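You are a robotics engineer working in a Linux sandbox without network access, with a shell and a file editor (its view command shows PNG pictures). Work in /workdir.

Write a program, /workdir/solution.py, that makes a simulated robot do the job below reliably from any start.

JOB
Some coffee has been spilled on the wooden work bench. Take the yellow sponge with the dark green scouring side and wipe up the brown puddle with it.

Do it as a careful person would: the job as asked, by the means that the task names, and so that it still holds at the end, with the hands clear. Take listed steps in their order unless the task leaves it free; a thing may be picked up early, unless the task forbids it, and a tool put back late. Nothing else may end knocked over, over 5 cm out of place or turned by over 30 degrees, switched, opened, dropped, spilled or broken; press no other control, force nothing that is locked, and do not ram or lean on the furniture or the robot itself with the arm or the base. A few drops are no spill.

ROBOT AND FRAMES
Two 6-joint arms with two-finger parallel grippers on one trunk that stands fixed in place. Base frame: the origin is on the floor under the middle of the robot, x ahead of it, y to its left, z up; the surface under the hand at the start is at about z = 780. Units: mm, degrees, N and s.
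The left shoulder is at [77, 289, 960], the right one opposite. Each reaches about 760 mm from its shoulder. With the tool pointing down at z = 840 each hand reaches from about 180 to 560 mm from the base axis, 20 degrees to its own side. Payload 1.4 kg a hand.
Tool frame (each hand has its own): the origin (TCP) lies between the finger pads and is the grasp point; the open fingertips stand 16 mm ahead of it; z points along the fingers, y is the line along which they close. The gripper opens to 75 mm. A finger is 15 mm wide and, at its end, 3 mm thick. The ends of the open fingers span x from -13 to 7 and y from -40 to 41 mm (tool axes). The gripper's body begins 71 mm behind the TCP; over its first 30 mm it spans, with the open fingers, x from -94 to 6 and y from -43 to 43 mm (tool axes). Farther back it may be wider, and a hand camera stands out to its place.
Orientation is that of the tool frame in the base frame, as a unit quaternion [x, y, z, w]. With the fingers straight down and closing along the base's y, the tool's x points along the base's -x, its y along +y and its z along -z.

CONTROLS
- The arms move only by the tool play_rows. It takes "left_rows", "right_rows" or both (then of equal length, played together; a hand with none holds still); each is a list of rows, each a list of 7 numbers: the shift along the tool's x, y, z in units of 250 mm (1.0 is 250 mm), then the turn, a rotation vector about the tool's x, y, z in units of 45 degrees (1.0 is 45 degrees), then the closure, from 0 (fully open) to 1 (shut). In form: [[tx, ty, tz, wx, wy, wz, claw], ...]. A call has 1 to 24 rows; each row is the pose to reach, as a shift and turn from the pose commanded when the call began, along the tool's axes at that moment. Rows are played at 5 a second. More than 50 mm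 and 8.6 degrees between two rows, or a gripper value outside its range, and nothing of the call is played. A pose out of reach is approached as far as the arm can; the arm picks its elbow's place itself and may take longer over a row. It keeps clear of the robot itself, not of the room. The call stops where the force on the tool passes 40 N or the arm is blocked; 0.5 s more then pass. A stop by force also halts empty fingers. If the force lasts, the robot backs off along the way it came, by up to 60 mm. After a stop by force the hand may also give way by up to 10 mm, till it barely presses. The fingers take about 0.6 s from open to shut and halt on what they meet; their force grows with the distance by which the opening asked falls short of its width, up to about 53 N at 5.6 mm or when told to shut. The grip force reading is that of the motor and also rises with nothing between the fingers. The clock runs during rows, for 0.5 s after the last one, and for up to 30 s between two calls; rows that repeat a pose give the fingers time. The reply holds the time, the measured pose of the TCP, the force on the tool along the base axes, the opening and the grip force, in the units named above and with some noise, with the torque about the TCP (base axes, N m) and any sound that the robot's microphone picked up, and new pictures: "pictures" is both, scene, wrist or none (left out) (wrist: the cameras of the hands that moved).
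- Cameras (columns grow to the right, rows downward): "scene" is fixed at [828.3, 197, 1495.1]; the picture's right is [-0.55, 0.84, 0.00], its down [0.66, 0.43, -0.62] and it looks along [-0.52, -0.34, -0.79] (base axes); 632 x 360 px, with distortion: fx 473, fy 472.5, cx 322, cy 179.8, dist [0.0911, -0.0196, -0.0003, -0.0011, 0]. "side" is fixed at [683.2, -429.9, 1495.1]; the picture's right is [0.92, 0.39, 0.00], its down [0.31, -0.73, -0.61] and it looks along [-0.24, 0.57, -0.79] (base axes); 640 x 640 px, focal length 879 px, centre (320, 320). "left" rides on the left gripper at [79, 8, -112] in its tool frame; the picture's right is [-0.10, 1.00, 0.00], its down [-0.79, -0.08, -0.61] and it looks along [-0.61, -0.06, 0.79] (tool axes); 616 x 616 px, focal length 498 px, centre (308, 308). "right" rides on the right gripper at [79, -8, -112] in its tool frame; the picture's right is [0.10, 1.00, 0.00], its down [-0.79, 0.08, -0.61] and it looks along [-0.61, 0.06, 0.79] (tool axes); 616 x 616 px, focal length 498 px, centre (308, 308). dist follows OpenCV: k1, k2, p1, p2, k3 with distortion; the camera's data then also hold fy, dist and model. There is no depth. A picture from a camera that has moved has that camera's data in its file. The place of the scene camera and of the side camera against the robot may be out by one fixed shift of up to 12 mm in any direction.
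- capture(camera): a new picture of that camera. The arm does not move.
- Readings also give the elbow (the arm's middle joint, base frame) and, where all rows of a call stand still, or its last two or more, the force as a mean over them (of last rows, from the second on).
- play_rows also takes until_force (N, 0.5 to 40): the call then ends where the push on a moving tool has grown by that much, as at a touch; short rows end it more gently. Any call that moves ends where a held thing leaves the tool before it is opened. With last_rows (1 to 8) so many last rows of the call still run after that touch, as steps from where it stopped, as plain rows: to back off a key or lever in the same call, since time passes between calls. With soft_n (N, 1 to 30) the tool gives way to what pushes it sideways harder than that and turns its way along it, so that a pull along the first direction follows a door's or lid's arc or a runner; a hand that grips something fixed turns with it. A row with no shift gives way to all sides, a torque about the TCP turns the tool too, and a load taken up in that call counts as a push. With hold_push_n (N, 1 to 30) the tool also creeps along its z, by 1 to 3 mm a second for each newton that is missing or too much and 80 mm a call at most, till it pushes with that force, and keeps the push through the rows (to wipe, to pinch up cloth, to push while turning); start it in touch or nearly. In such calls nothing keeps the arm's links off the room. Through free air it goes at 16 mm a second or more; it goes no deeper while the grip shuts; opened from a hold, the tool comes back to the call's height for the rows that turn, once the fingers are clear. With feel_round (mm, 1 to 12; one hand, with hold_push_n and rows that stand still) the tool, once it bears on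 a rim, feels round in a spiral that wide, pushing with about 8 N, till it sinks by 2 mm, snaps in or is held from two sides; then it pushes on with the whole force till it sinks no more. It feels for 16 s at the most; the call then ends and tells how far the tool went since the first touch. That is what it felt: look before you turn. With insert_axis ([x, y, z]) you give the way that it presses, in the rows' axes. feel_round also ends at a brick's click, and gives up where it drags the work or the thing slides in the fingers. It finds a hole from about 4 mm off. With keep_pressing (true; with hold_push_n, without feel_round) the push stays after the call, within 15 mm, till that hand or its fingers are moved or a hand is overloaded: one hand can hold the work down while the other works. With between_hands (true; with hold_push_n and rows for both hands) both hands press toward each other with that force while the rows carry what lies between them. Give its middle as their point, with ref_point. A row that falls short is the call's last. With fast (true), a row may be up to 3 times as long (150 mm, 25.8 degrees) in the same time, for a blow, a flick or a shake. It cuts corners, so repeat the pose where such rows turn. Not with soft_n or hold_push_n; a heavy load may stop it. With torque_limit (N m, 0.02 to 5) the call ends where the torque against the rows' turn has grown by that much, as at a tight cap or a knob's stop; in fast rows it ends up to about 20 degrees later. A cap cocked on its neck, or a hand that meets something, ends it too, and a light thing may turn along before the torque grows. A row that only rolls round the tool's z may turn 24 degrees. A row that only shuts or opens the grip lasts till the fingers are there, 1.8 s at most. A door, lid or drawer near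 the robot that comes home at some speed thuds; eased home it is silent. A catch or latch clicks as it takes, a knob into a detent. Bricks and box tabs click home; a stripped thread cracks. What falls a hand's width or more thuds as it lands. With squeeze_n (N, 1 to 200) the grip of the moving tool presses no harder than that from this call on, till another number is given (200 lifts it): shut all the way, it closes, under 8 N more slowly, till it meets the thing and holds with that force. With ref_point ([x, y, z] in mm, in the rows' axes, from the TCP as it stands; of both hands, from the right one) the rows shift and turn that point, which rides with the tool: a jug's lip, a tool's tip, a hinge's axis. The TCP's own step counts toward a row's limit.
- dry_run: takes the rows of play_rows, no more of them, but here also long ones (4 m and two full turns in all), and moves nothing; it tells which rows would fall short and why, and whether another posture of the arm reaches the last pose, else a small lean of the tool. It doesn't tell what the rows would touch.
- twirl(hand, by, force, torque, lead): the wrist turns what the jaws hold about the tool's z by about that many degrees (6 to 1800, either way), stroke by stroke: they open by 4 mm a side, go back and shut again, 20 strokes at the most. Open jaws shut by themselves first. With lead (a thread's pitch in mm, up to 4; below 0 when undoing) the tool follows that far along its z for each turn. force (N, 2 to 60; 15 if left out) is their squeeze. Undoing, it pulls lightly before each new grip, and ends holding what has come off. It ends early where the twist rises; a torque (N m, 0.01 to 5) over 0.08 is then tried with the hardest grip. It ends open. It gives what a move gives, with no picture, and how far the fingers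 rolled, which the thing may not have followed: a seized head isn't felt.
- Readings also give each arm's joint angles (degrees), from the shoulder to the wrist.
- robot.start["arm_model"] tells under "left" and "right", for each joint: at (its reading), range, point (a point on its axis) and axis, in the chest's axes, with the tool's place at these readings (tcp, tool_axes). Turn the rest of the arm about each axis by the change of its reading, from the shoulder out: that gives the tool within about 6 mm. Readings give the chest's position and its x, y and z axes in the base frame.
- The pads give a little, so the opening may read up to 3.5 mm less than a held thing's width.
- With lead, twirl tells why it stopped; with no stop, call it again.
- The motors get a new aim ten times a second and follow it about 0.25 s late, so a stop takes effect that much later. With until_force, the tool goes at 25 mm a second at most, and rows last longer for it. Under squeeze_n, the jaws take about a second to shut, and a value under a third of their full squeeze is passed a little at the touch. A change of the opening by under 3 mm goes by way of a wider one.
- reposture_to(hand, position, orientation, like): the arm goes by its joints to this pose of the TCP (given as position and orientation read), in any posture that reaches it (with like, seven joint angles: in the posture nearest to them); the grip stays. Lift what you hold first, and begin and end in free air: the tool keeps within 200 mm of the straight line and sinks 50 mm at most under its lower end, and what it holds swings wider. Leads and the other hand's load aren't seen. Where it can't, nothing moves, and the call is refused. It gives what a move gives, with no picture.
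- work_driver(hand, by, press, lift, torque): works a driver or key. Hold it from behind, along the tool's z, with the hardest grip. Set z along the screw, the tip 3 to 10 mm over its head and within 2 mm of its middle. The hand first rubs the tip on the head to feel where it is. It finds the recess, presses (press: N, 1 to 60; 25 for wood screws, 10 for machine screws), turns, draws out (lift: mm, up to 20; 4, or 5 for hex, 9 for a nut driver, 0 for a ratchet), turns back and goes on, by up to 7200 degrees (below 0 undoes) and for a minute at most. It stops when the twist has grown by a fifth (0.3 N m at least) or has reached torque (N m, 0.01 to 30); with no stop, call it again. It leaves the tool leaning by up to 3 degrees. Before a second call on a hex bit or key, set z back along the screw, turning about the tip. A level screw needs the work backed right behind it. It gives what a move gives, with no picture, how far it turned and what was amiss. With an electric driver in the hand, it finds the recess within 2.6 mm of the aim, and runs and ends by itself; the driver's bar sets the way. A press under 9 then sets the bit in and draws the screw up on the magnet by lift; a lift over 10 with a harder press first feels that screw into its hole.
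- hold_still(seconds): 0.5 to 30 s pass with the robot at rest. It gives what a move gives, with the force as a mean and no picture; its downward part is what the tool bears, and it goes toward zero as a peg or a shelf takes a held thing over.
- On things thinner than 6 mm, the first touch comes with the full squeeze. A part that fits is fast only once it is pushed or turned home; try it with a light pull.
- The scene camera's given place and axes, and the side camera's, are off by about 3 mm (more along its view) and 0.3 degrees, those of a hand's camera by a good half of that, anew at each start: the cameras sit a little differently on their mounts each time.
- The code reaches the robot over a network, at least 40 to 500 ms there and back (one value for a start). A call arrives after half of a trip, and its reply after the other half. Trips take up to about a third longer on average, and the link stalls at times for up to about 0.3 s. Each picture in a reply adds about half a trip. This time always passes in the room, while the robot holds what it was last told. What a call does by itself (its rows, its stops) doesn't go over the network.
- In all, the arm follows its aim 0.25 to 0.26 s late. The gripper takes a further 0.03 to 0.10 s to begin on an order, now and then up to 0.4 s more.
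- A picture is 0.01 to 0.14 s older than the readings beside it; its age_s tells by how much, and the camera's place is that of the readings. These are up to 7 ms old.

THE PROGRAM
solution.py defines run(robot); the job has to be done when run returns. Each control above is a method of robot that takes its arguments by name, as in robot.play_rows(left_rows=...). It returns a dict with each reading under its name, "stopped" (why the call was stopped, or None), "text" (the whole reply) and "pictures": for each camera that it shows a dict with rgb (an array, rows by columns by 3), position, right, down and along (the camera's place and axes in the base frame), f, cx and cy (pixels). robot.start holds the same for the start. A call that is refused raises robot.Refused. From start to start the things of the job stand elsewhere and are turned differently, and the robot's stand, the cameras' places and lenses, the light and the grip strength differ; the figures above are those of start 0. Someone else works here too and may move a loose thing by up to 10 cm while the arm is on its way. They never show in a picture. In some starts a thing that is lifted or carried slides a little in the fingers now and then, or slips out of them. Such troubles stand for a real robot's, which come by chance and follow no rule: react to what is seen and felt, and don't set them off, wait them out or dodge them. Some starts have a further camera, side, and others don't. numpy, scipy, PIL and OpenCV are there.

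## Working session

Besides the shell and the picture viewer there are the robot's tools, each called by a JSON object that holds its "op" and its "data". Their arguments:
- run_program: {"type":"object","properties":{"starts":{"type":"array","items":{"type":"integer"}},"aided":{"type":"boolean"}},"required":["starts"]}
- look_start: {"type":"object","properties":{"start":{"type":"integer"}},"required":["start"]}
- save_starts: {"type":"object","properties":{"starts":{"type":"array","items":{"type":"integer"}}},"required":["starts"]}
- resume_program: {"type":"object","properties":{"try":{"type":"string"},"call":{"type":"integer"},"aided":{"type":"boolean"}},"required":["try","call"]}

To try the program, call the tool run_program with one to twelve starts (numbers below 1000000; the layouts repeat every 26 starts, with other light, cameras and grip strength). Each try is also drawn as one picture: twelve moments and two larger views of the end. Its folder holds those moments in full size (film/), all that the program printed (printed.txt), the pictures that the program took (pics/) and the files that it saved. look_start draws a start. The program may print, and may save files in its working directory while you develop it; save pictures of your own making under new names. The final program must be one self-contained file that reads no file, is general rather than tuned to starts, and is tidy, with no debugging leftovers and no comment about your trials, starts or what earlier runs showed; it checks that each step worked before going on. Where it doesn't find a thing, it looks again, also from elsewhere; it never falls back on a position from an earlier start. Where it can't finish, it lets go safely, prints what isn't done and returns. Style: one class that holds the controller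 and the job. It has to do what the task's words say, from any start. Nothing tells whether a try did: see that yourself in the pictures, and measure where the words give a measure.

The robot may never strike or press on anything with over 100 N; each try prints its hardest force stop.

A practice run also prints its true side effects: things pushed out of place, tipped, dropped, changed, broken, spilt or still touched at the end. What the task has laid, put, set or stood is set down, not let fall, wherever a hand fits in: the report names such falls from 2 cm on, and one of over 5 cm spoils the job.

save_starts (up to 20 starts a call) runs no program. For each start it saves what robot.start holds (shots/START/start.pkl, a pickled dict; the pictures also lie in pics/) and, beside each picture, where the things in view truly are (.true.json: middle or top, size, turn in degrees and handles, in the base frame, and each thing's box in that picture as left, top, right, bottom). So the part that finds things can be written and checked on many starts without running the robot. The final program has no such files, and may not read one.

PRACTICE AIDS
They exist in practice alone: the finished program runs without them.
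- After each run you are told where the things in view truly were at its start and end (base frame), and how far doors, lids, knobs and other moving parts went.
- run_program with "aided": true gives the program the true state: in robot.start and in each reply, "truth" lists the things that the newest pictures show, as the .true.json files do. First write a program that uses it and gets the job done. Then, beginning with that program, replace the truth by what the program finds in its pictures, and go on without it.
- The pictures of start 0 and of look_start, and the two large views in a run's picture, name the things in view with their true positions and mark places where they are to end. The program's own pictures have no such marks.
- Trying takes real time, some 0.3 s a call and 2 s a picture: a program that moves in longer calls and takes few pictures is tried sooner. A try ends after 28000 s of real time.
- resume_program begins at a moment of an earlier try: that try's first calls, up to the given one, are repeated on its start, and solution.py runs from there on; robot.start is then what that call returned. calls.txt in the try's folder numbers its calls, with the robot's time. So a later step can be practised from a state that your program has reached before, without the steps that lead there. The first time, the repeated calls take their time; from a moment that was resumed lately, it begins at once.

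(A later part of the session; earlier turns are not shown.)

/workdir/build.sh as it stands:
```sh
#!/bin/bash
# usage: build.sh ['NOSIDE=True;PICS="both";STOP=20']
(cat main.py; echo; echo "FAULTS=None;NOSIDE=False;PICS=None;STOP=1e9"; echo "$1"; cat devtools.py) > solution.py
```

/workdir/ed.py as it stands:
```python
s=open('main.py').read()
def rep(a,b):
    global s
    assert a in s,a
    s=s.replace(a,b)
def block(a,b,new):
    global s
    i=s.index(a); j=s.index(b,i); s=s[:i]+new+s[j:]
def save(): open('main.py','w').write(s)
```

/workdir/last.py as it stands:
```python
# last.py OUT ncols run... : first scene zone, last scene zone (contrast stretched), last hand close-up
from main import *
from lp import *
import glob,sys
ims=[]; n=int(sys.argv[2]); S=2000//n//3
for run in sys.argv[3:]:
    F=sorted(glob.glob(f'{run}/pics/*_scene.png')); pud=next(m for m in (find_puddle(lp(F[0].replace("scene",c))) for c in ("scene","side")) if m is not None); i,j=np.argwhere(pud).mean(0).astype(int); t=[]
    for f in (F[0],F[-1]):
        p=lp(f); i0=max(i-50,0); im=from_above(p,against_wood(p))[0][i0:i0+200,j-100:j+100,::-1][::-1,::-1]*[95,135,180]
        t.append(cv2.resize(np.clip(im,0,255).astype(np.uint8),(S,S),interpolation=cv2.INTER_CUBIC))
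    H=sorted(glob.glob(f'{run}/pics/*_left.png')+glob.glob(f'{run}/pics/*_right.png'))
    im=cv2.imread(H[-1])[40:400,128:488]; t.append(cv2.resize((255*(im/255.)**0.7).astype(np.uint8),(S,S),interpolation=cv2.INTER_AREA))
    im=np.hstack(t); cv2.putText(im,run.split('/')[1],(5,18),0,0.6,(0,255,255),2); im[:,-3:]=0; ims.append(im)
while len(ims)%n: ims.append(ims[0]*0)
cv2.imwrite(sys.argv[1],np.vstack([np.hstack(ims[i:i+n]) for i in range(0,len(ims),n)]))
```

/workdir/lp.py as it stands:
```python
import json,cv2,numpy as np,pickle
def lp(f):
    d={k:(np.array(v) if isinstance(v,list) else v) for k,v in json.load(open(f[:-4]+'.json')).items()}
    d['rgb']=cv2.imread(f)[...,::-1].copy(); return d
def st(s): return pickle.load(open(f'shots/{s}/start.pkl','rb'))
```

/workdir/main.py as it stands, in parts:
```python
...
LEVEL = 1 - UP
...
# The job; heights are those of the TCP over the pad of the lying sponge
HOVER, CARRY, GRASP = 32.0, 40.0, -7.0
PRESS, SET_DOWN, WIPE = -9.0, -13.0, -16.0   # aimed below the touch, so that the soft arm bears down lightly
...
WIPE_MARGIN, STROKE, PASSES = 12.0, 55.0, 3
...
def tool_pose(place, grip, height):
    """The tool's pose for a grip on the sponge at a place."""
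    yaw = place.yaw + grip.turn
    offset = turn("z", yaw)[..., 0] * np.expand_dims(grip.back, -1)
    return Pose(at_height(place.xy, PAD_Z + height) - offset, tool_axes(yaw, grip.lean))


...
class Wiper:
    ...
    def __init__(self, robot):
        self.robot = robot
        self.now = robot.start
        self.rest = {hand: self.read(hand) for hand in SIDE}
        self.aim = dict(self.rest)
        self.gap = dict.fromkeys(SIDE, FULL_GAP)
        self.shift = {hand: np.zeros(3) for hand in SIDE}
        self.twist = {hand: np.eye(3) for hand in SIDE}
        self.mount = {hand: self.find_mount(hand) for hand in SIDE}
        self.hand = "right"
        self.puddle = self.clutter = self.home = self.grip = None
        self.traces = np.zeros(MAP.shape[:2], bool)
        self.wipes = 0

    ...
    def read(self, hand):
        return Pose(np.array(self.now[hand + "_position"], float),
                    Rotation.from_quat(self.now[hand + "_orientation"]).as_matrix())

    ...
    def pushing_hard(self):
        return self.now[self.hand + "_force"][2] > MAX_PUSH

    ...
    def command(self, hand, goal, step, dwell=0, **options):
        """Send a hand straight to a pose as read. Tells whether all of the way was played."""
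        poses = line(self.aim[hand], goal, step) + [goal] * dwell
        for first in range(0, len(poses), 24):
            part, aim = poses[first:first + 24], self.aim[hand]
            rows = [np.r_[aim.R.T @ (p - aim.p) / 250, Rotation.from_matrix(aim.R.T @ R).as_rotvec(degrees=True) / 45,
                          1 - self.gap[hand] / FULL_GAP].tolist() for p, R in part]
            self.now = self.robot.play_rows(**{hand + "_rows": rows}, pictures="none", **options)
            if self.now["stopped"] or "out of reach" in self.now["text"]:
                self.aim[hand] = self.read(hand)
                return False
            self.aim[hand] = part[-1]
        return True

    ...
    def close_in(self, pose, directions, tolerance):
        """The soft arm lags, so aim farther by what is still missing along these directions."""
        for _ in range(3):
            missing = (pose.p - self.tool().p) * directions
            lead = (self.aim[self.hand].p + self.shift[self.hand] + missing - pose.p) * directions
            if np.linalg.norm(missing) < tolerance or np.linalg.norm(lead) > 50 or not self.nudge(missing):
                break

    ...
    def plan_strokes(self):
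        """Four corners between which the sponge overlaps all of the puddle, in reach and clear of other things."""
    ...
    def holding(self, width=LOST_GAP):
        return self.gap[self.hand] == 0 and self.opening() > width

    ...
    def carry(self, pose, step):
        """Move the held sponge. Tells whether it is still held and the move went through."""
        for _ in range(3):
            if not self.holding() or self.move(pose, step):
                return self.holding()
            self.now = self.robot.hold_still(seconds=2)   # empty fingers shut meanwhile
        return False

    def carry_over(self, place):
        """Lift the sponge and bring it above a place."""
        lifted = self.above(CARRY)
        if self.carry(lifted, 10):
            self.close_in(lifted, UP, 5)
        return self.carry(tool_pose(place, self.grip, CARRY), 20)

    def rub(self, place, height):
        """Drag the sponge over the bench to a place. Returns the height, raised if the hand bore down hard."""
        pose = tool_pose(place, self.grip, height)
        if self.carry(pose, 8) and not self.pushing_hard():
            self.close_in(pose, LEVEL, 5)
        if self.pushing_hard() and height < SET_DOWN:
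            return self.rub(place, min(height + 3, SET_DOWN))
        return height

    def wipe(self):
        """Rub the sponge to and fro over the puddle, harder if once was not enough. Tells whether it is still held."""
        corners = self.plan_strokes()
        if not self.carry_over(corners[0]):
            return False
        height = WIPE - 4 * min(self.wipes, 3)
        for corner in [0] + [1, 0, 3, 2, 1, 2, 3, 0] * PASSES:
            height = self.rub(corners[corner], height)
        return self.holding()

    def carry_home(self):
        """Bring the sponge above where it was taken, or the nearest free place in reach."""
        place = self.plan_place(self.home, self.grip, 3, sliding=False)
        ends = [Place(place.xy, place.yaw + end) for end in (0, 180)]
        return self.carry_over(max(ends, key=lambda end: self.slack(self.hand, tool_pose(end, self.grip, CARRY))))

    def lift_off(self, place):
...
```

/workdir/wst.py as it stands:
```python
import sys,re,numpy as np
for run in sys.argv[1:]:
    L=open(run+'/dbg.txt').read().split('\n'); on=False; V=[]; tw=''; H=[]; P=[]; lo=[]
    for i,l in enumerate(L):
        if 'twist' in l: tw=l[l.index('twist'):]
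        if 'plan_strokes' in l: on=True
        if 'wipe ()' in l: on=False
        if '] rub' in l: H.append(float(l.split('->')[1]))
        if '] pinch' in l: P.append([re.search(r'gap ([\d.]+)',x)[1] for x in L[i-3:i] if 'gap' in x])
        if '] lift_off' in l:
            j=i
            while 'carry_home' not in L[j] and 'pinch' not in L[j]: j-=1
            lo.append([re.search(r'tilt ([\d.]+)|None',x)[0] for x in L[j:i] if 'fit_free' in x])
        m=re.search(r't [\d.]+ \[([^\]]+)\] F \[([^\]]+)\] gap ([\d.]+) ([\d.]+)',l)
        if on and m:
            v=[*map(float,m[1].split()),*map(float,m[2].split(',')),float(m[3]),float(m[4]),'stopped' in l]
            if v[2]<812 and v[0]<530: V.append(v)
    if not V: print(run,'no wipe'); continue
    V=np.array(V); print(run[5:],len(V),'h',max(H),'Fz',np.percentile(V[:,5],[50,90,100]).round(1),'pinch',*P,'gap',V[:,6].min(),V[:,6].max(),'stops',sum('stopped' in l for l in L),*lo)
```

{"op": "run_program", "data": {"starts": [51,73,88,42,71,272204], "aided": true}}

```text
start 51: the program ran to its end; ended at 90 s after 58 calls; force stops 0; side effects: none; picture: runs/030_start51/film.png
truly, at the start (base frame, mm): sponge middle [592.0, -53.0, 796.0]; build plate middle [555.0, 150.0, 783.0], turned -90.0 degrees; resin gimbal plate middle [451.0, 370.0, 790.0], turned -70.0 degrees; sanding block middle [575.0, -205.0, 795.0], turned -28.0 degrees; box of nitrile gloves middle [581.0, 380.0, 813.0], turned -90.0 degrees; printed cover middle [600.0, -330.0, 787.0], turned -98.0 degrees
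truly, at the end (base frame, mm): sponge middle [593.0, -49.0, 796.0]; build plate middle [555.0, 150.0, 783.0], turned -90.0 degrees; resin gimbal plate middle [451.0, 370.0, 790.0], turned -70.0 degrees; sanding block middle [575.0, -205.0, 795.0], turned -28.0 degrees; box of nitrile gloves middle [581.0, 380.0, 813.0], turned -90.0 degrees; printed cover middle [600.0, -330.0, 787.0], turned -98.0 degrees
truly, parts that move: bench scale tare button slides from 0 (shut) to 2 (open) mm: -0 at the start, -0 to -0 on the way, -0 at the end; charger start button slides from 0 (shut) to 2 (open) mm: -0 at the start, -0 to -0 on the way, -0 at the end; charger mode dial turns from 0 (shut) to 180 (open) degrees: 0 at the start, 0 to 0 on the way, 0 at the end
The coffee is wiped up.
work_withr look_closely=True grasp=True wipe=True carry_home=True coffee_left=False lift_off coffee_left=False bench_is_clean=True | calls 58 t 88.4

start 73: the program ran to its end; ended at 77 s after 62 calls; force stops 0; side effects: none; picture: runs/030_start73/film.png
truly, at the start (base frame, mm): sponge middle [560.0, -4.0, 796.0]; sanding block middle [525.0, -155.0, 795.0], turned -28.0 degrees; printed cover middle [550.0, -280.0, 787.0], turned -98.0 degrees; printed bracket middle [525.0, -405.0, 793.0], turned -75.0 degrees; build plate middle [574.0, 165.0, 783.0], turned -90.0 degrees; resin gimbal plate middle [470.0, 385.0, 790.0], turned -70.0 degrees
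truly, at the end (base frame, mm): sponge middle [562.0, -2.0, 796.0]; sanding block middle [525.0, -155.0, 795.0], turned -28.0 degrees; printed cover middle [550.0, -280.0, 787.0], turned -98.0 degrees; printed bracket middle [525.0, -405.0, 793.0], turned -75.0 degrees; build plate middle [574.0, 165.0, 783.0], turned -90.0 degrees; resin gimbal plate middle [470.0, 385.0, 790.0], turned -70.0 degrees
truly, parts that move: bench scale tare button slides from 0 (shut) to 2 (open) mm: -0 at the start, -0 to -0 on the way, -0 at the end; charger start button slides from 0 (shut) to 2 (open) mm: -0 at the start, -0 to -0 on the way, -0 at the end; charger mode dial turns from 0 (shut) to 180 (open) degrees: 0 at the start, 0 to 0 on the way, 0 at the end
The coffee is wiped up.
work_withr look_closely=True grasp=True wipe=True carry_home=True coffee_left=False lift_off coffee_left=False bench_is_clean=True | calls 62 t 76.0

start 88: the program ran to its end; ended at 76 s after 61 calls; force stops 0; side effects: none; picture: runs/030_start88/film.png
truly, at the start (base frame, mm): sponge middle [566.0, 24.0, 796.0]; sanding block middle [525.0, -105.0, 795.0], turned -28.0 degrees; build plate middle [574.0, 208.0, 783.0], turned -90.0 degrees; resin gimbal plate middle [470.0, 428.0, 790.0], turned -70.0 degrees; printed cover middle [550.0, -230.0, 787.0], turned -98.0 degrees; printed bracket middle [525.0, -355.0, 793.0], turned -75.0 degrees; box of nitrile gloves middle [600.0, 438.0, 813.0], turned -90.0 degrees
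truly, at the end (base frame, mm): sponge middle [566.0, 27.0, 796.0]; sanding block middle [525.0, -105.0, 795.0], turned -28.0 degrees; build plate middle [574.0, 208.0, 783.0], turned -90.0 degrees; resin gimbal plate middle [470.0, 428.0, 790.0], turned -70.0 degrees; printed cover middle [550.0, -230.0, 787.0], turned -98.0 degrees; printed bracket middle [525.0, -355.0, 793.0], turned -75.0 degrees
truly, parts that move: bench scale tare button slides from 0 (shut) to 2 (open) mm: -0 at the start, -0 to -0 on the way, -0 at the end; charger start button slides from 0 (shut) to 2 (open) mm: -0 at the start, -0 to -0 on the way, -0 at the end; charger mode dial turns from 0 (shut) to 180 (open) degrees: 0 at the start, 0 to 0 on the way, 0 at the end
The coffee is wiped up.
work_withr look_closely=True grasp=True wipe=True carry_home=True coffee_left=False lift_off coffee_left=False bench_is_clean=True | calls 61 t 75.5

start 42: the program ran to its end; ended at 91 s after 59 calls; force stops 0; side effects: none; picture: runs/030_start42/film.png
truly, at the start (base frame, mm): sponge middle [579.0, -45.0, 796.0]; sanding block middle [525.0, -155.0, 795.0], turned -28.0 degrees; printed cover middle [550.0, -280.0, 787.0], turned -98.0 degrees; build plate middle [531.0, 200.0, 783.0], turned -90.0 degrees; printed bracket middle [525.0, -405.0, 793.0], turned -75.0 degrees; resin gimbal plate middle [427.0, 420.0, 790.0], turned -70.0 degrees; printed bracket middle [610.0, -450.0, 793.0], turned -35.0 degrees; box of nitrile gloves middle [557.0, 430.0, 813.0], turned -90.0 degrees; bench scale tare button middle [721.0, 35.0, 799.0], slid to -0.0 (shut 0.0, open 2.0)
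truly, at the end (base frame, mm): sponge middle [581.0, -43.0, 796.0]; sanding block middle [525.0, -155.0, 795.0], turned -28.0 degrees; printed cover middle [550.0, -280.0, 787.0], turned -98.0 degrees; build plate middle [531.0, 200.0, 783.0], turned -90.0 degrees; printed bracket middle [525.0, -405.0, 793.0], turned -75.0 degrees; resin gimbal plate middle [427.0, 420.0, 790.0], turned -70.0 degrees; printed bracket middle [610.0, -450.0, 793.0], turned -35.0 degrees; box of nitrile gloves middle [557.0, 430.0, 813.0], turned -90.0 degrees; bench scale tare button middle [721.0, 35.0, 799.0], slid to -0.0 (shut 0.0, open 2.0)
truly, parts that move: bench scale tare button slides from 0 (shut) to 2 (open) mm: -0 at the start, -0 to -0 on the way, -0 at the end; charger mode dial turns from 0 (shut) to 180 (open) degrees: 0 at the start, 0 to 0 on the way, 0 at the end; charger start button slides from 0 (shut) to 2 (open) mm: -0 at the start, -0 to -0 on the way, -0 at the end
The coffee is wiped up.
work_withr look_closely=True grasp=True wipe=True carry_home=True coffee_left=False lift_off coffee_left=False bench_is_clean=True | calls 59 t 89.4

start 71: the program ran to its end; ended at 144 s after 91 calls; force stops 0; side effects: none; picture: runs/030_start71/film.png
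truly, at the start (base frame, mm): sponge middle [675.0, -92.0, 796.0]; sanding block middle [525.0, -155.0, 795.0], turned -28.0 degrees; printed cover middle [550.0, -280.0, 787.0], turned -98.0 degrees; build plate middle [574.0, 165.0, 783.0], turned -90.0 degrees; printed bracket middle [525.0, -405.0, 793.0], turned -75.0 degrees; resin gimbal plate middle [470.0, 385.0, 790.0], turned -70.0 degrees; box of nitrile gloves middle [600.0, 395.0, 813.0], turned -90.0 degrees
truly, at the end (base frame, mm): sponge middle [677.0, -77.0, 796.0]; sanding block middle [525.0, -155.0, 795.0], turned -28.0 degrees; printed cover middle [550.0, -280.0, 787.0], turned -98.0 degrees; build plate middle [574.0, 165.0, 783.0], turned -90.0 degrees; printed bracket middle [525.0, -405.0, 793.0], turned -75.0 degrees; resin gimbal plate middle [470.0, 385.0, 790.0], turned -70.0 degrees; box of nitrile gloves middle [600.0, 395.0, 813.0], turned -90.0 degrees
truly, parts that move: charger start button slides from 0 (shut) to 2 (open) mm: -0 at the start, -0 to -0 on the way, -0 at the end; bench scale tare button slides from 0 (shut) to 2 (open) mm: -0 at the start, -0 to -0 on the way, -0 at the end; charger mode dial turns from 0 (shut) to 180 (open) degrees: 0 at the start, 0 to 0 on the way, 0 at the end
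The coffee is wiped up.
work_withr look_closely=True draw_nearer work_withr look_closely=True grasp=True wipe=True carry_home=True coffee_left=False lift_off coffee_left=False bench_is_clean=True | calls 91 t 142.0

start 272204: the program ran to its end; ended at 81 s after 65 calls; force stops 2, the hardest at 40 N; side effects: none; picture: runs/030_start272204/film.png
truly, at the start (base frame, mm): sponge middle [566.0, 24.0, 796.0]; sanding block middle [525.0, -105.0, 795.0], turned -28.0 degrees; printed cover middle [550.0, -230.0, 787.0], turned -98.0 degrees; build plate middle [574.0, 208.0, 783.0], turned -90.0 degrees; resin gimbal plate middle [470.0, 428.0, 790.0], turned -70.0 degrees; printed bracket middle [525.0, -355.0, 793.0], turned -75.0 degrees; box of nitrile gloves middle [600.0, 438.0, 813.0], turned -90.0 degrees
truly, at the end (base frame, mm): sponge middle [568.0, 23.0, 796.0]; sanding block middle [525.0, -105.0, 795.0], turned -28.0 degrees; printed cover middle [550.0, -230.0, 787.0], turned -98.0 degrees; build plate middle [574.0, 208.0, 783.0], turned -90.0 degrees; resin gimbal plate middle [470.0, 428.0, 790.0], turned -70.0 degrees; printed bracket middle [525.0, -355.0, 793.0], turned -75.0 degrees; box of nitrile gloves middle [600.0, 438.0, 813.0], turned -90.0 degrees
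truly, parts that move: bench scale tare button slides from 0 (shut) to 2 (open) mm: -0 at the start, -0 to -0 on the way, -0 at the end; charger start button slides from 0 (shut) to 2 (open) mm: -0 at the start, -0 to -0 on the way, -0 at the end; charger mode dial turns from 0 (shut) to 180 (open) degrees: 0 at the start, 0 to 0 on the way, 0 at the end
The coffee is wiped up.
work_withl look_closely=True grasp=True wipe=True carry_home=True coffee_left=False lift_off coffee_left=False bench_is_clean=True | calls 65 t 80.9
```

```bash
cd /workdir && python wst.py runs/030_* | cut -c1-150; python last.py pics/v4.png 2 runs/030_*; grep -h find_traces runs/030_*/dbg.txt | grep -v "mask(0"
```

```text
030_start272204 19 h -16.0 Fz [1.5 4.6 5.4] pinch ['55.5', '54.2', '49.1'] gap 41.0 44.5 stops 2 ['tilt 0.4', 'tilt 0.1']
030_start42 15 h -16.0 Fz [1.3 4.4 4.7] pinch ['56.0', '52.7', '49.1'] gap 49.2 49.2 stops 0 ['tilt 0.1', 'tilt 0.1']
030_start51 15 h -16.0 Fz [1.1 2.6 3.9] pinch ['55.4', '52.4', '49.2'] gap 46.3 46.6 stops 0 ['tilt 0.2', 'tilt 0.0']
030_start71 13 h -16.0 Fz [-0.3  2.9  2.9] pinch ['56.0', '52.7', '51.8'] gap 51.8 51.8 stops 0 ['tilt 0.3', 'tilt 0.1']
030_start73 15 h -16.0 Fz [0.3 2.8 3.1] pinch ['55.2', '52.5', '47.7'] gap 47.7 47.7 stops 0 ['tilt 0.3', 'tilt 0.1']
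030_start88 18 h -16.0 Fz [1.1 2.8 3.3] pinch ['53.4', '50.3'] gap 46.8 47.1 stops 0 ['tilt 0.4', 'tilt 0.1']
[43] find_traces  -> None 
[75] find_traces  -> None 
[46] find_traces  -> None 
```

```bash
cd /workdir && sed -n '/] hover/,/wipe ()/p' runs/030_start272204/dbg.txt | cut -c1-260; grep calibrate runs/030_start272204/dbg.txt
```

```text
[15] hover (Place([564.7  29.9] 18.5), (0, 39, 2), 1.5) -> Place([563.6  30.1] 18.8) 
[16]     l 6 t 16.2 [561.   27.  813.1] F [0.7, 0.1, 2.7] gap 75.0 0.1 
[17]     l 2 t 17.1 [560.5  26.3 804.2] F [-0.1, 0.3, 2.1] gap 75.0 0.1 
[18]     capture {'camera': 'left'} ([566.0, 24.0, 796.0], 812.0, None)
[18] fit_free  -> Pose([562.7  28.8 810.9] yaw 18.6 tilt 0.4) tcp in sponge [-2.9 -1.8 -6.6]
[19]     l 3 t 19.5 [561.7  26.4 802.6] F [0.7, -1.7, 1.8] gap 55.9 3.9 
[20]     l 3 t 20.6 [561.5  27.2 802.4] F [-2.9, 2.7, 0.9] gap 55.5 3.8 
[21]     l 3 t 21.8 [561.3  27.  802.4] F [-4.5, 3.0, 0.2] gap 54.2 4.7 
[22]     l 3 t 23.0 [561.6  27.3 802.8] F [-1.3, 0.8, 0.0] gap 49.1 6.0 
[22] pinch () -> None 
[22] grasp (Place([564.7  29.9] 18.5), (0, 39, 2)) -> True 
[22] plan_strokes () -> (Place([395.1  45. ] -40.7), Place([436.8   9.1] -40.7), Place([408.5 -23.7] -40.7), Place([366.8  12.1] -40.7)) 
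[23]     l 6 t 25.5 [559.9  28.3 844.1] F [7.3, -6.2, -1.1] gap 49.9 6.1 
[24]     l 1 t 26.3 [559.7  28.6 851.8] F [4.5, -2.9, -2.1] gap 44.4 7.0 
[25]     l 9 t 28.7 [393.6  48.5 849.1] F [5.2, -3.0, -1.1] gap 44.4 7.0 
[26]     l 8 t 30.9 [396.8  44.  804.3] F [-0.1, 0.6, 4.6] gap 44.5 7.1 
[26] rub (Place([395.1  45. ] -40.7), -16.0) -> -16.0 
[27]     l 7 t 32.5 [410.4  34.1 803.9] F [0.9, 0.7, 1.4] gap 44.5 7.2 stopped in row 5 (left hand): the force on the tool passed its limit at 40 N (the readings are from after the stop); the commanded pose is now the measured one stops so far: 1, the hardest 
[28]     hold_still {'seconds': 2}
[29]     l 5 t 36.6 [436.6  11.  803.2] F [-6.7, 5.2, 4.7] gap 44.5 7.4  stops so far: 1, the hardest at 40 N
[29] rub (Place([436.8   9.1] -40.7), -16.0) -> -16.0 
[30]     l 7 t 38.5 [404.7  37.1 804.9] F [5.2, -4.3, -1.5] gap 44.5 7.6  stops so far: 1, the hardest at 40 N
[31]     l 2 t 39.5 [394.   45.4 804.8] F [3.3, -3.2, -0.5] gap 44.5 7.1  stops so far: 1, the hardest at 40 N
[31] rub (Place([395.1  45. ] -40.7), -16.0) -> -16.0 
[32]     l 6 t 41.3 [375.1  14.9 803.7] F [-2.0, 4.9, 4.2] gap 44.5 7.1  stops so far: 1, the hardest at 40 N
[33]     l 2 t 42.3 [370.5  10.  804.2] F [5.1, -2.7, 0.1] gap 44.4 6.4  stops so far: 1, the hardest at 40 N
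[34]     l 1 t 43.0 [364.6   9.8 804.4] F [5.3, -3.1, -0.8] gap 44.3 6.6  stops so far: 1, the hardest at 40 N
[34] rub (Place([366.8  12.1] -40.7), -16.0) -> -16.0 
[35]     l 9 t 45.3 [386.4  -8.8 804.6] F [0.7, -1.1, 1.5] gap 41.7 7.3 stopped in row 9 (left hand): the force on the tool passed its limit at 40 N (the readings are from after the stop); the commanded pose is now the measured one stops so far: 2, the hardest
[36]     hold_still {'seconds': 2}
[37]     l 4 t 49.2 [405.  -23.4 803.4] F [-5.2, 3.3, 5.4] gap 41.7 7.8  stops so far: 2, the hardest at 40 N
[37] rub (Place([408.5 -23.7] -40.7), -16.0) -> -16.0 
[38]     l 6 t 51.0 [433.4   1.8 804.9] F [-2.7, 0.7, 3.5] gap 41.0 7.9  stops so far: 2, the hardest at 40 N
[39]     l 2 t 51.9 [438.7   7.7 804.8] F [0.9, -2.7, 2.4] gap 41.0 8.1  stops so far: 2, the hardest at 40 N
[39] rub (Place([436.8   9.1] -40.7), -16.0) -> -16.0 
[40]     l 7 t 53.9 [416.2 -21.8 804.9] F [-1.8, 3.5, 3.1] gap 41.0 8.0  stops so far: 2, the hardest at 40 N
[41]     l 2 t 54.9 [413.4 -24.3 804.5] F [3.6, -0.8, -0.1] gap 41.0 8.0  stops so far: 2, the hardest at 40 N
[42]     l 1 t 55.6 [407.2 -25.5 804.6] F [4.9, -1.5, 0.2] gap 41.0 8.2  stops so far: 2, the hardest at 40 N
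[42] rub (Place([408.5 -23.7] -40.7), -16.0) -> -16.0 
[43]     l 6 t 57.4 [377.3   3.3 805.6] F [3.9, -6.2, -1.3] gap 41.0 8.4  stops so far: 2, the hardest at 40 N
[44]     l 2 t 58.4 [364.2  13.9 805.4] F [3.0, -3.0, -0.8] gap 41.0 7.7  stops so far: 2, the hardest at 40 N
[44] rub (Place([366.8  12.1] -40.7), -16.0) -> -16.0 
[45]     l 6 t 60.3 [392.7  37.8 804.3] F [-1.3, -1.4, 1.9] gap 41.0 8.5  stops so far: 2, the hardest at 40 N
[46]     l 2 t 61.2 [397.6  44.1 804.2] F [0.6, -2.6, 1.7] gap 41.0 7.8  stops so far: 2, the hardest at 40 N
[46] rub (Place([395.1  45. ] -40.7), -16.0) -> -16.0 
[46] wipe () -> True 
[5] calibrate  -> None shift [-3.7 10.9  3.4] twist [2.2 2.4 0.5]
[11] calibrate  -> None shift [-3.3 11.3 -0.3] twist [1.6 2.4 0.5]
[13] calibrate  -> None shift [-3.3 11.3 -0.4] twist [1.6 2.4 0.5]
[15] calibrate  -> None shift [-3.3 11.4 -0.2] twist [1.5 2.4 0.4]
```

View /workdir/pics/v4.png

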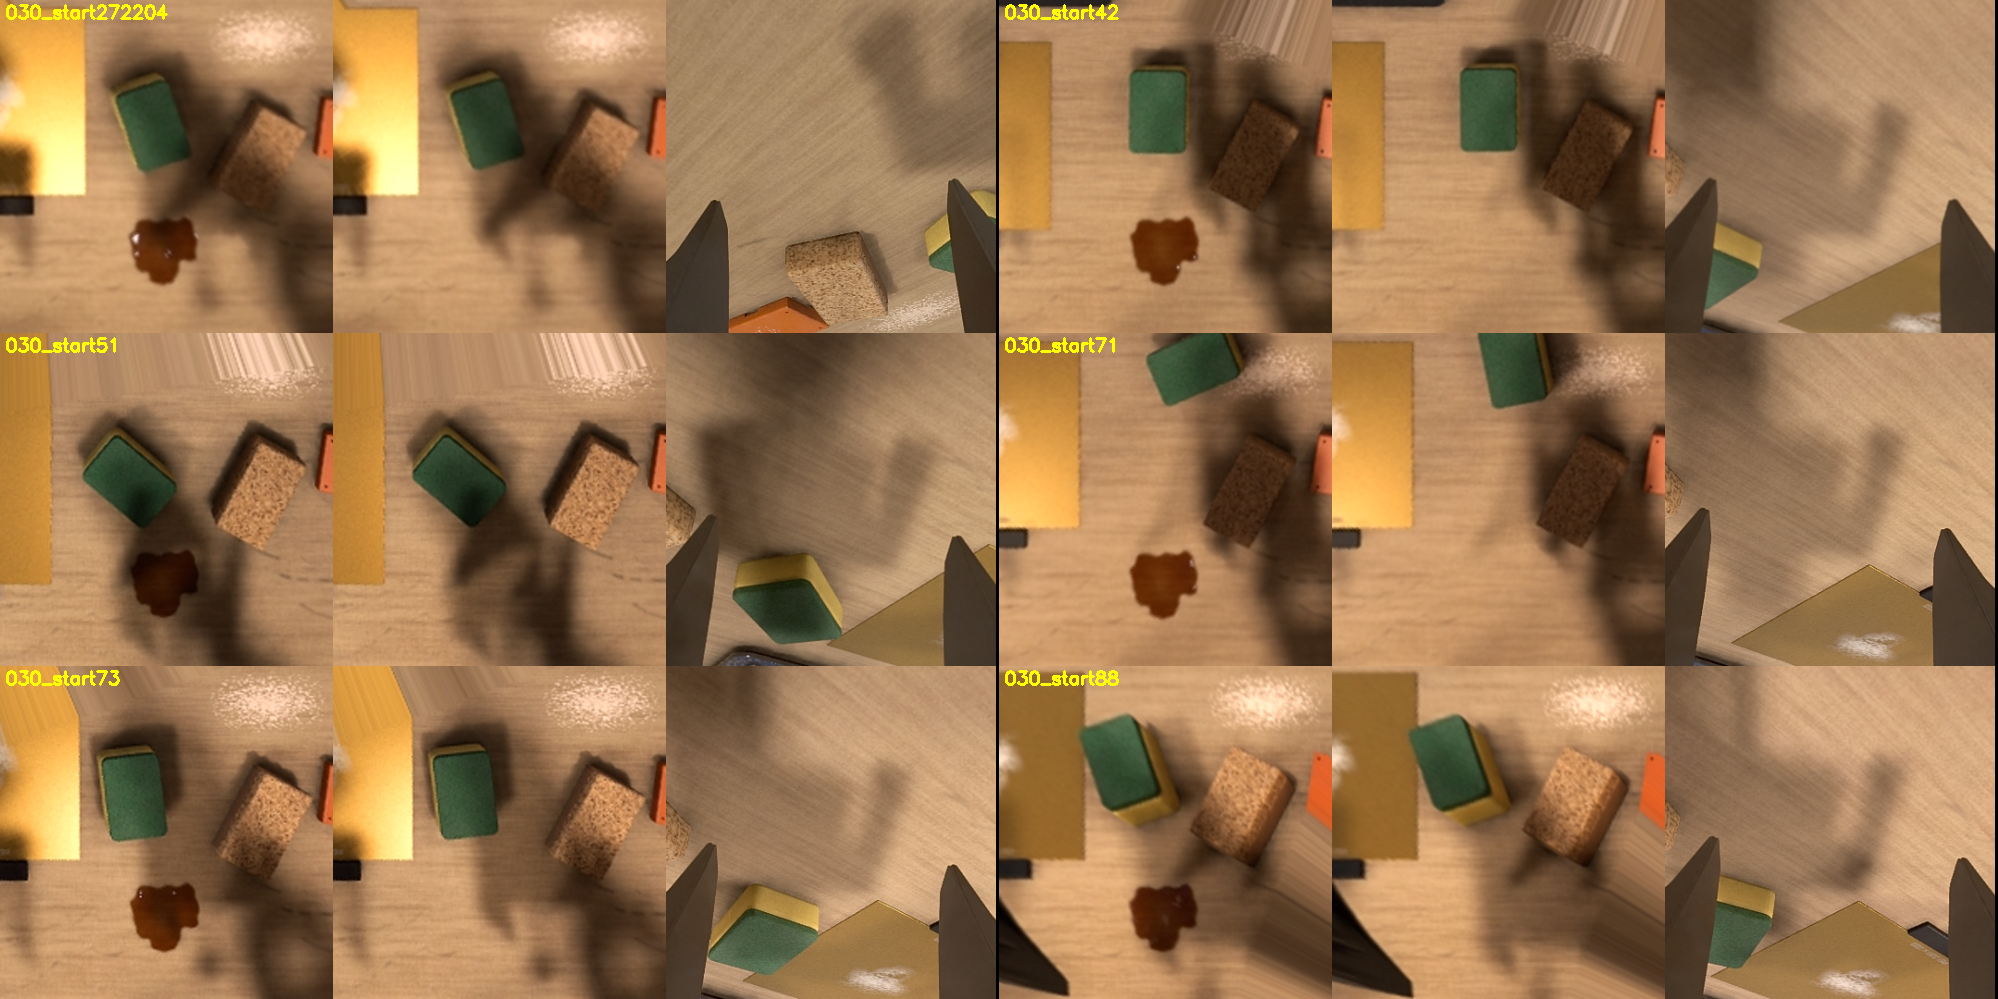

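```bash
cd /workdir && cat > e33.py <<'EOF'
from ed import *
block('''    def rub(self, place, height):''','''    def carry_home(self):''','''    def rub(self, place, height):
        """Drag the sponge over the bench to a place. Returns the height, raised if the hand bore down hard."""
        pose, stops = tool_pose(place, self.grip, height), self.stops
        if self.carry(pose, 8) and not self.pushing_hard():
            self.close_in(pose, LEVEL, 5)
        if (self.pushing_hard() or self.stops > stops) and height < PRESS:
            return self.rub(place, min(height + 3, PRESS))
        return height

    def wipe(self):
        """Rub the sponge over the puddle, harder if once was not enough. Tells whether it is still held.

        Pushed away from the robot the sponge digs in, so it only skims the bench on the way out.
        """
        corners = self.plan_strokes()
        if not self.carry_over(corners[1]):
            return False
        height = WIPE - 4 * min(self.wipes, 3)
        for route in ((1, 2, 3, 0), (2, 1, 0, 3)) * PASSES:
            self.rub(corners[route[0]], SKIM)
            for corner in route:
                height = self.rub(corners[corner], height)
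        return self.holding()

''')
rep("HOVER, CARRY, GRASP = 32.0, 40.0, -7.0","HOVER, CARRY, SKIM, GRASP = 32.0, 40.0, 0.0, -7.0")
rep("self.wipes = 0","self.wipes = self.stops = 0")
rep('''                self.aim[hand] = self.read(hand)
                return False''','''                self.aim[hand] = self.read(hand)
                self.stops += 1
                return False''')
save()
EOF
python e33.py && sed -i 's/if .\] rub. in l: H/if "] rub" in l and not l.strip().endswith("-> 0.0"): H/' wst.py && grep -n "rub" wst.py && ./build.sh 'PASSES=1'
```

```text
8:        if "] rub" in l and not l.strip().endswith("-> 0.0"): H.append(float(l.split('->')[1]))
```

{"op": "run_program", "data": {"starts": [272204,48,74,73,71,51], "aided": true}}

```text
start 272204: the program ran to its end; ended at 77 s after 65 calls; force stops 0; side effects: none; picture: runs/031_start272204/film.png
truly, at the start (base frame, mm): sponge middle [566.0, 24.0, 796.0]; sanding block middle [525.0, -105.0, 795.0], turned -28.0 degrees; printed cover middle [550.0, -230.0, 787.0], turned -98.0 degrees; build plate middle [574.0, 208.0, 783.0], turned -90.0 degrees; resin gimbal plate middle [470.0, 428.0, 790.0], turned -70.0 degrees; printed bracket middle [525.0, -355.0, 793.0], turned -75.0 degrees; box of nitrile gloves middle [600.0, 438.0, 813.0], turned -90.0 degrees
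truly, at the end (base frame, mm): sponge middle [569.0, 20.0, 796.0]; sanding block middle [525.0, -105.0, 795.0], turned -28.0 degrees; printed cover middle [550.0, -230.0, 787.0], turned -98.0 degrees; build plate middle [574.0, 208.0, 783.0], turned -90.0 degrees; resin gimbal plate middle [470.0, 428.0, 790.0], turned -70.0 degrees; printed bracket middle [525.0, -355.0, 793.0], turned -75.0 degrees; box of nitrile gloves middle [600.0, 438.0, 813.0], turned -90.0 degrees
truly, parts that move: bench scale tare button slides from 0 (shut) to 2 (open) mm: -0 at the start, -0 to -0 on the way, -0 at the end; charger start button slides from 0 (shut) to 2 (open) mm: -0 at the start, -0 to -0 on the way, -0 at the end; charger mode dial turns from 0 (shut) to 180 (open) degrees: 0 at the start, 0 to 0 on the way, 0 at the end
The coffee is wiped up.
work_withl look_closely=True grasp=True wipe=True carry_home=True coffee_left=False lift_off coffee_left=False bench_is_clean=True | calls 65 t 76.4

start 48: the program ran to its end; ended at 72 s after 62 calls; force stops 0; side effects: none; picture: runs/031_start48/film.png
truly, at the start (base frame, mm): sponge middle [556.0, -75.0, 796.0]; sanding block middle [525.0, -205.0, 795.0], turned -28.0 degrees; build plate middle [507.0, 150.0, 783.0], turned -90.0 degrees; printed cover middle [550.0, -330.0, 787.0], turned -98.0 degrees; resin gimbal plate middle [403.0, 370.0, 790.0], turned -70.0 degrees; printed bracket middle [525.0, -455.0, 793.0], turned -75.0 degrees; box of nitrile gloves middle [533.0, 380.0, 813.0], turned -90.0 degrees; bench scale tare button middle [697.0, -15.0, 799.0], slid to -0.0 (shut 0.0, open 2.0); printed bracket middle [610.0, -500.0, 793.0], turned -35.0 degrees; glue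 stick middle [723.0, 215.0, 828.0], turned -90.0 degrees
truly, at the end (base frame, mm): sponge middle [557.0, -77.0, 796.0]; sanding block middle [525.0, -205.0, 795.0], turned -28.0 degrees; build plate middle [507.0, 150.0, 783.0], turned -90.0 degrees; printed cover middle [550.0, -330.0, 787.0], turned -98.0 degrees; resin gimbal plate middle [403.0, 370.0, 790.0], turned -70.0 degrees; printed bracket middle [525.0, -455.0, 793.0], turned -75.0 degrees; box of nitrile gloves middle [533.0, 380.0, 813.0], turned -90.0 degrees; bench scale tare button middle [697.0, -15.0, 799.0], slid to -0.0 (shut 0.0, open 2.0); printed bracket middle [610.0, -500.0, 793.0], turned -35.0 degrees; glue stick middle [723.0, 215.0, 828.0], turned -90.0 degrees
truly, parts that move: bench scale tare button slides from 0 (shut) to 2 (open) mm: -0 at the start, -0 to -0 on the way, -0 at the end; charger start button slides from 0 (shut) to 2 (open) mm: -0 at the start, -0 to -0 on the way, -0 at the end; charger mode dial turns from 0 (shut) to 180 (open) degrees: 0 at the start, 0 to 0 on the way, 0 at the end
The coffee is wiped up.
work_withr look_closely=True grasp=True wipe=True carry_home=True coffee_left=False lift_off coffee_left=False bench_is_clean=True | calls 62 t 71.7

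start 74: the program ran to its end; ended at 77 s after 56 calls; force stops 0; side effects: none; picture: runs/031_start74/film.png
truly, at the start (base frame, mm): sponge middle [556.0, -75.0, 796.0]; sanding block middle [525.0, -205.0, 795.0], turned -28.0 degrees; build plate middle [507.0, 150.0, 783.0], turned -90.0 degrees; printed cover middle [550.0, -330.0, 787.0], turned -98.0 degrees; printed bracket middle [525.0, -455.0, 793.0], turned -75.0 degrees; resin gimbal plate middle [403.0, 370.0, 790.0], turned -70.0 degrees; box of nitrile gloves middle [533.0, 380.0, 813.0], turned -90.0 degrees
truly, at the end (base frame, mm): sponge middle [559.0, -75.0, 796.0]; sanding block middle [525.0, -205.0, 795.0], turned -28.0 degrees; build plate middle [507.0, 150.0, 783.0], turned -90.0 degrees; printed cover middle [550.0, -330.0, 787.0], turned -98.0 degrees; printed bracket middle [525.0, -455.0, 793.0], turned -75.0 degrees; resin gimbal plate middle [403.0, 370.0, 790.0], turned -70.0 degrees; box of nitrile gloves middle [533.0, 380.0, 813.0], turned -90.0 degrees
truly, parts that move: bench scale tare button slides from 0 (shut) to 2 (open) mm: -0 at the start, -0 to -0 on the way, -0 at the end; charger start button slides from 0 (shut) to 2 (open) mm: -0 at the start, -0 to -0 on the way, -0 at the end; charger mode dial turns from 0 (shut) to 180 (open) degrees: 0 at the start, 0 to 0 on the way, 0 at the end
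The coffee is wiped up.
work_withr look_closely=True grasp=True wipe=True carry_home=True coffee_left=False lift_off coffee_left=False bench_is_clean=True | calls 56 t 75.9

start 73: the program ran to its end; ended at 74 s after 60 calls; force stops 0; side effects: none; picture: runs/031_start73/film.png
truly, at the start (base frame, mm): sponge middle [560.0, -4.0, 796.0]; sanding block middle [525.0, -155.0, 795.0], turned -28.0 degrees; printed cover middle [550.0, -280.0, 787.0], turned -98.0 degrees; printed bracket middle [525.0, -405.0, 793.0], turned -75.0 degrees; build plate middle [574.0, 165.0, 783.0], turned -90.0 degrees; resin gimbal plate middle [470.0, 385.0, 790.0], turned -70.0 degrees
truly, at the end (base frame, mm): sponge middle [562.0, -1.0, 796.0]; sanding block middle [525.0, -155.0, 795.0], turned -28.0 degrees; printed cover middle [550.0, -280.0, 787.0], turned -98.0 degrees; printed bracket middle [525.0, -405.0, 793.0], turned -75.0 degrees; build plate middle [574.0, 165.0, 783.0], turned -90.0 degrees; resin gimbal plate middle [470.0, 385.0, 790.0], turned -70.0 degrees
truly, parts that move: bench scale tare button slides from 0 (shut) to 2 (open) mm: -0 at the start, -0 to -0 on the way, -0 at the end; charger start button slides from 0 (shut) to 2 (open) mm: -0 at the start, -0 to -0 on the way, -0 at the end; charger mode dial turns from 0 (shut) to 180 (open) degrees: 0 at the start, 0 to 0 on the way, 0 at the end
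The coffee is wiped up.
work_withr look_closely=True grasp=True wipe=True carry_home=True coffee_left=False lift_off coffee_left=False bench_is_clean=True | calls 60 t 73.1

start 71: the program ran to its end; ended at 186 s after 125 calls; force stops 0; side effects: none; picture: runs/031_start71/film.png
truly, at the start (base frame, mm): sponge middle [675.0, -92.0, 796.0]; sanding block middle [525.0, -155.0, 795.0], turned -28.0 degrees; printed cover middle [550.0, -280.0, 787.0], turned -98.0 degrees; build plate middle [574.0, 165.0, 783.0], turned -90.0 degrees; printed bracket middle [525.0, -405.0, 793.0], turned -75.0 degrees; resin gimbal plate middle [470.0, 385.0, 790.0], turned -70.0 degrees; box of nitrile gloves middle [600.0, 395.0, 813.0], turned -90.0 degrees
truly, at the end (base frame, mm): sponge middle [626.0, -89.0, 796.0]; sanding block middle [525.0, -155.0, 795.0], turned -28.0 degrees; printed cover middle [550.0, -280.0, 787.0], turned -98.0 degrees; build plate middle [574.0, 165.0, 783.0], turned -90.0 degrees; printed bracket middle [525.0, -405.0, 793.0], turned -75.0 degrees; resin gimbal plate middle [470.0, 385.0, 790.0], turned -70.0 degrees; box of nitrile gloves middle [600.0, 395.0, 813.0], turned -90.0 degrees
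truly, parts that move: charger start button slides from 0 (shut) to 2 (open) mm: -0 at the start, -0 to -0 on the way, -0 at the end; bench scale tare button slides from 0 (shut) to 2 (open) mm: -0 at the start, -0 to -0 on the way, -0 at the end; charger mode dial turns from 0 (shut) to 180 (open) degrees: 0 at the start, 0 to 0 on the way, 0 at the end
The coffee is wiped up.
work_withr look_closely=True draw_nearer work_withr look_closely=True draw_nearer work_withr look_closely=True grasp=True wipe=True carry_home=True coffee_left=False lift_off coffee_left=False bench_is_clean=True | calls 125 t 183.8

start 51: the program ran to its end; ended at 94 s after 62 calls; force stops 0; side effects: none; picture: runs/031_start51/film.png
truly, at the start (base frame, mm): sponge middle [592.0, -53.0, 796.0]; build plate middle [555.0, 150.0, 783.0], turned -90.0 degrees; resin gimbal plate middle [451.0, 370.0, 790.0], turned -70.0 degrees; sanding block middle [575.0, -205.0, 795.0], turned -28.0 degrees; box of nitrile gloves middle [581.0, 380.0, 813.0], turned -90.0 degrees; printed cover middle [600.0, -330.0, 787.0], turned -98.0 degrees
truly, at the end (base frame, mm): sponge middle [594.0, -48.0, 796.0]; build plate middle [555.0, 150.0, 783.0], turned -90.0 degrees; resin gimbal plate middle [451.0, 370.0, 790.0], turned -70.0 degrees; sanding block middle [575.0, -205.0, 795.0], turned -28.0 degrees; printed cover middle [600.0, -330.0, 787.0], turned -98.0 degrees; box of nitrile gloves middle [581.0, 380.0, 813.0], turned -90.0 degrees
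truly, parts that move: bench scale tare button slides from 0 (shut) to 2 (open) mm: -0 at the start, -0 to -0 on the way, -0 at the end; charger start button slides from 0 (shut) to 2 (open) mm: -0 at the start, -0 to -0 on the way, -0 at the end; charger mode dial turns from 0 (shut) to 180 (open) degrees: 0 at the start, 0 to 0 on the way, 0 at the end
The coffee is wiped up.
work_withr look_closely=True grasp=True wipe=True carry_home=True coffee_left=False lift_off coffee_left=False bench_is_clean=True | calls 62 t 91.8
```

```bash
cd /workdir && cp main.py solution.py; python wst.py runs/031_* | cut -c1-150; python last.py pics/v5.png 2 runs/031_*; grep find_traces runs/031_*/dbg.txt | grep -v "mask(0"
```

```text
031_start272204 18 h -16.0 Fz [0.8 3.7 5.1] pinch ['55.3', '54.4', '48.5'] gap 43.3 43.3 stops 0 ['tilt 0.3', 'tilt 0.0']
031_start48 15 h -16.0 Fz [2.1 3.8 4.8] pinch ['56.0', '52.9', '46.9'] gap 48.8 48.8 stops 0 ['tilt 0.4', 'tilt 0.2']
031_start51 14 h -16.0 Fz [1.  3.2 3.8] pinch ['55.3', '52.0', '46.2'] gap 46.2 46.6 stops 0 ['tilt 0.3', 'tilt 0.1']
031_start71 15 h -16.0 Fz [1.4 2.5 4.1] pinch ['54.9', '51.8'] gap 51.8 52.0 stops 0 ['tilt 0.3', 'tilt 0.1']
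031_start73 14 h -16.0 Fz [0.4 3.1 3.6] pinch ['56.1', '52.9', '48.1'] gap 48.1 48.1 stops 0 ['tilt 0.3', 'tilt 0.1']
031_start74 13 h -16.0 Fz [0.5 2.3 2.4] pinch ['55.8', '52.4', '49.3'] gap 48.8 48.8 stops 0 ['tilt 0.3', 'tilt 0.2']
runs/031_start48/dbg.txt:[47] find_traces  -> None 
runs/031_start51/dbg.txt:[46] find_traces  -> None 
runs/031_start73/dbg.txt:[44] find_traces  -> None 
```

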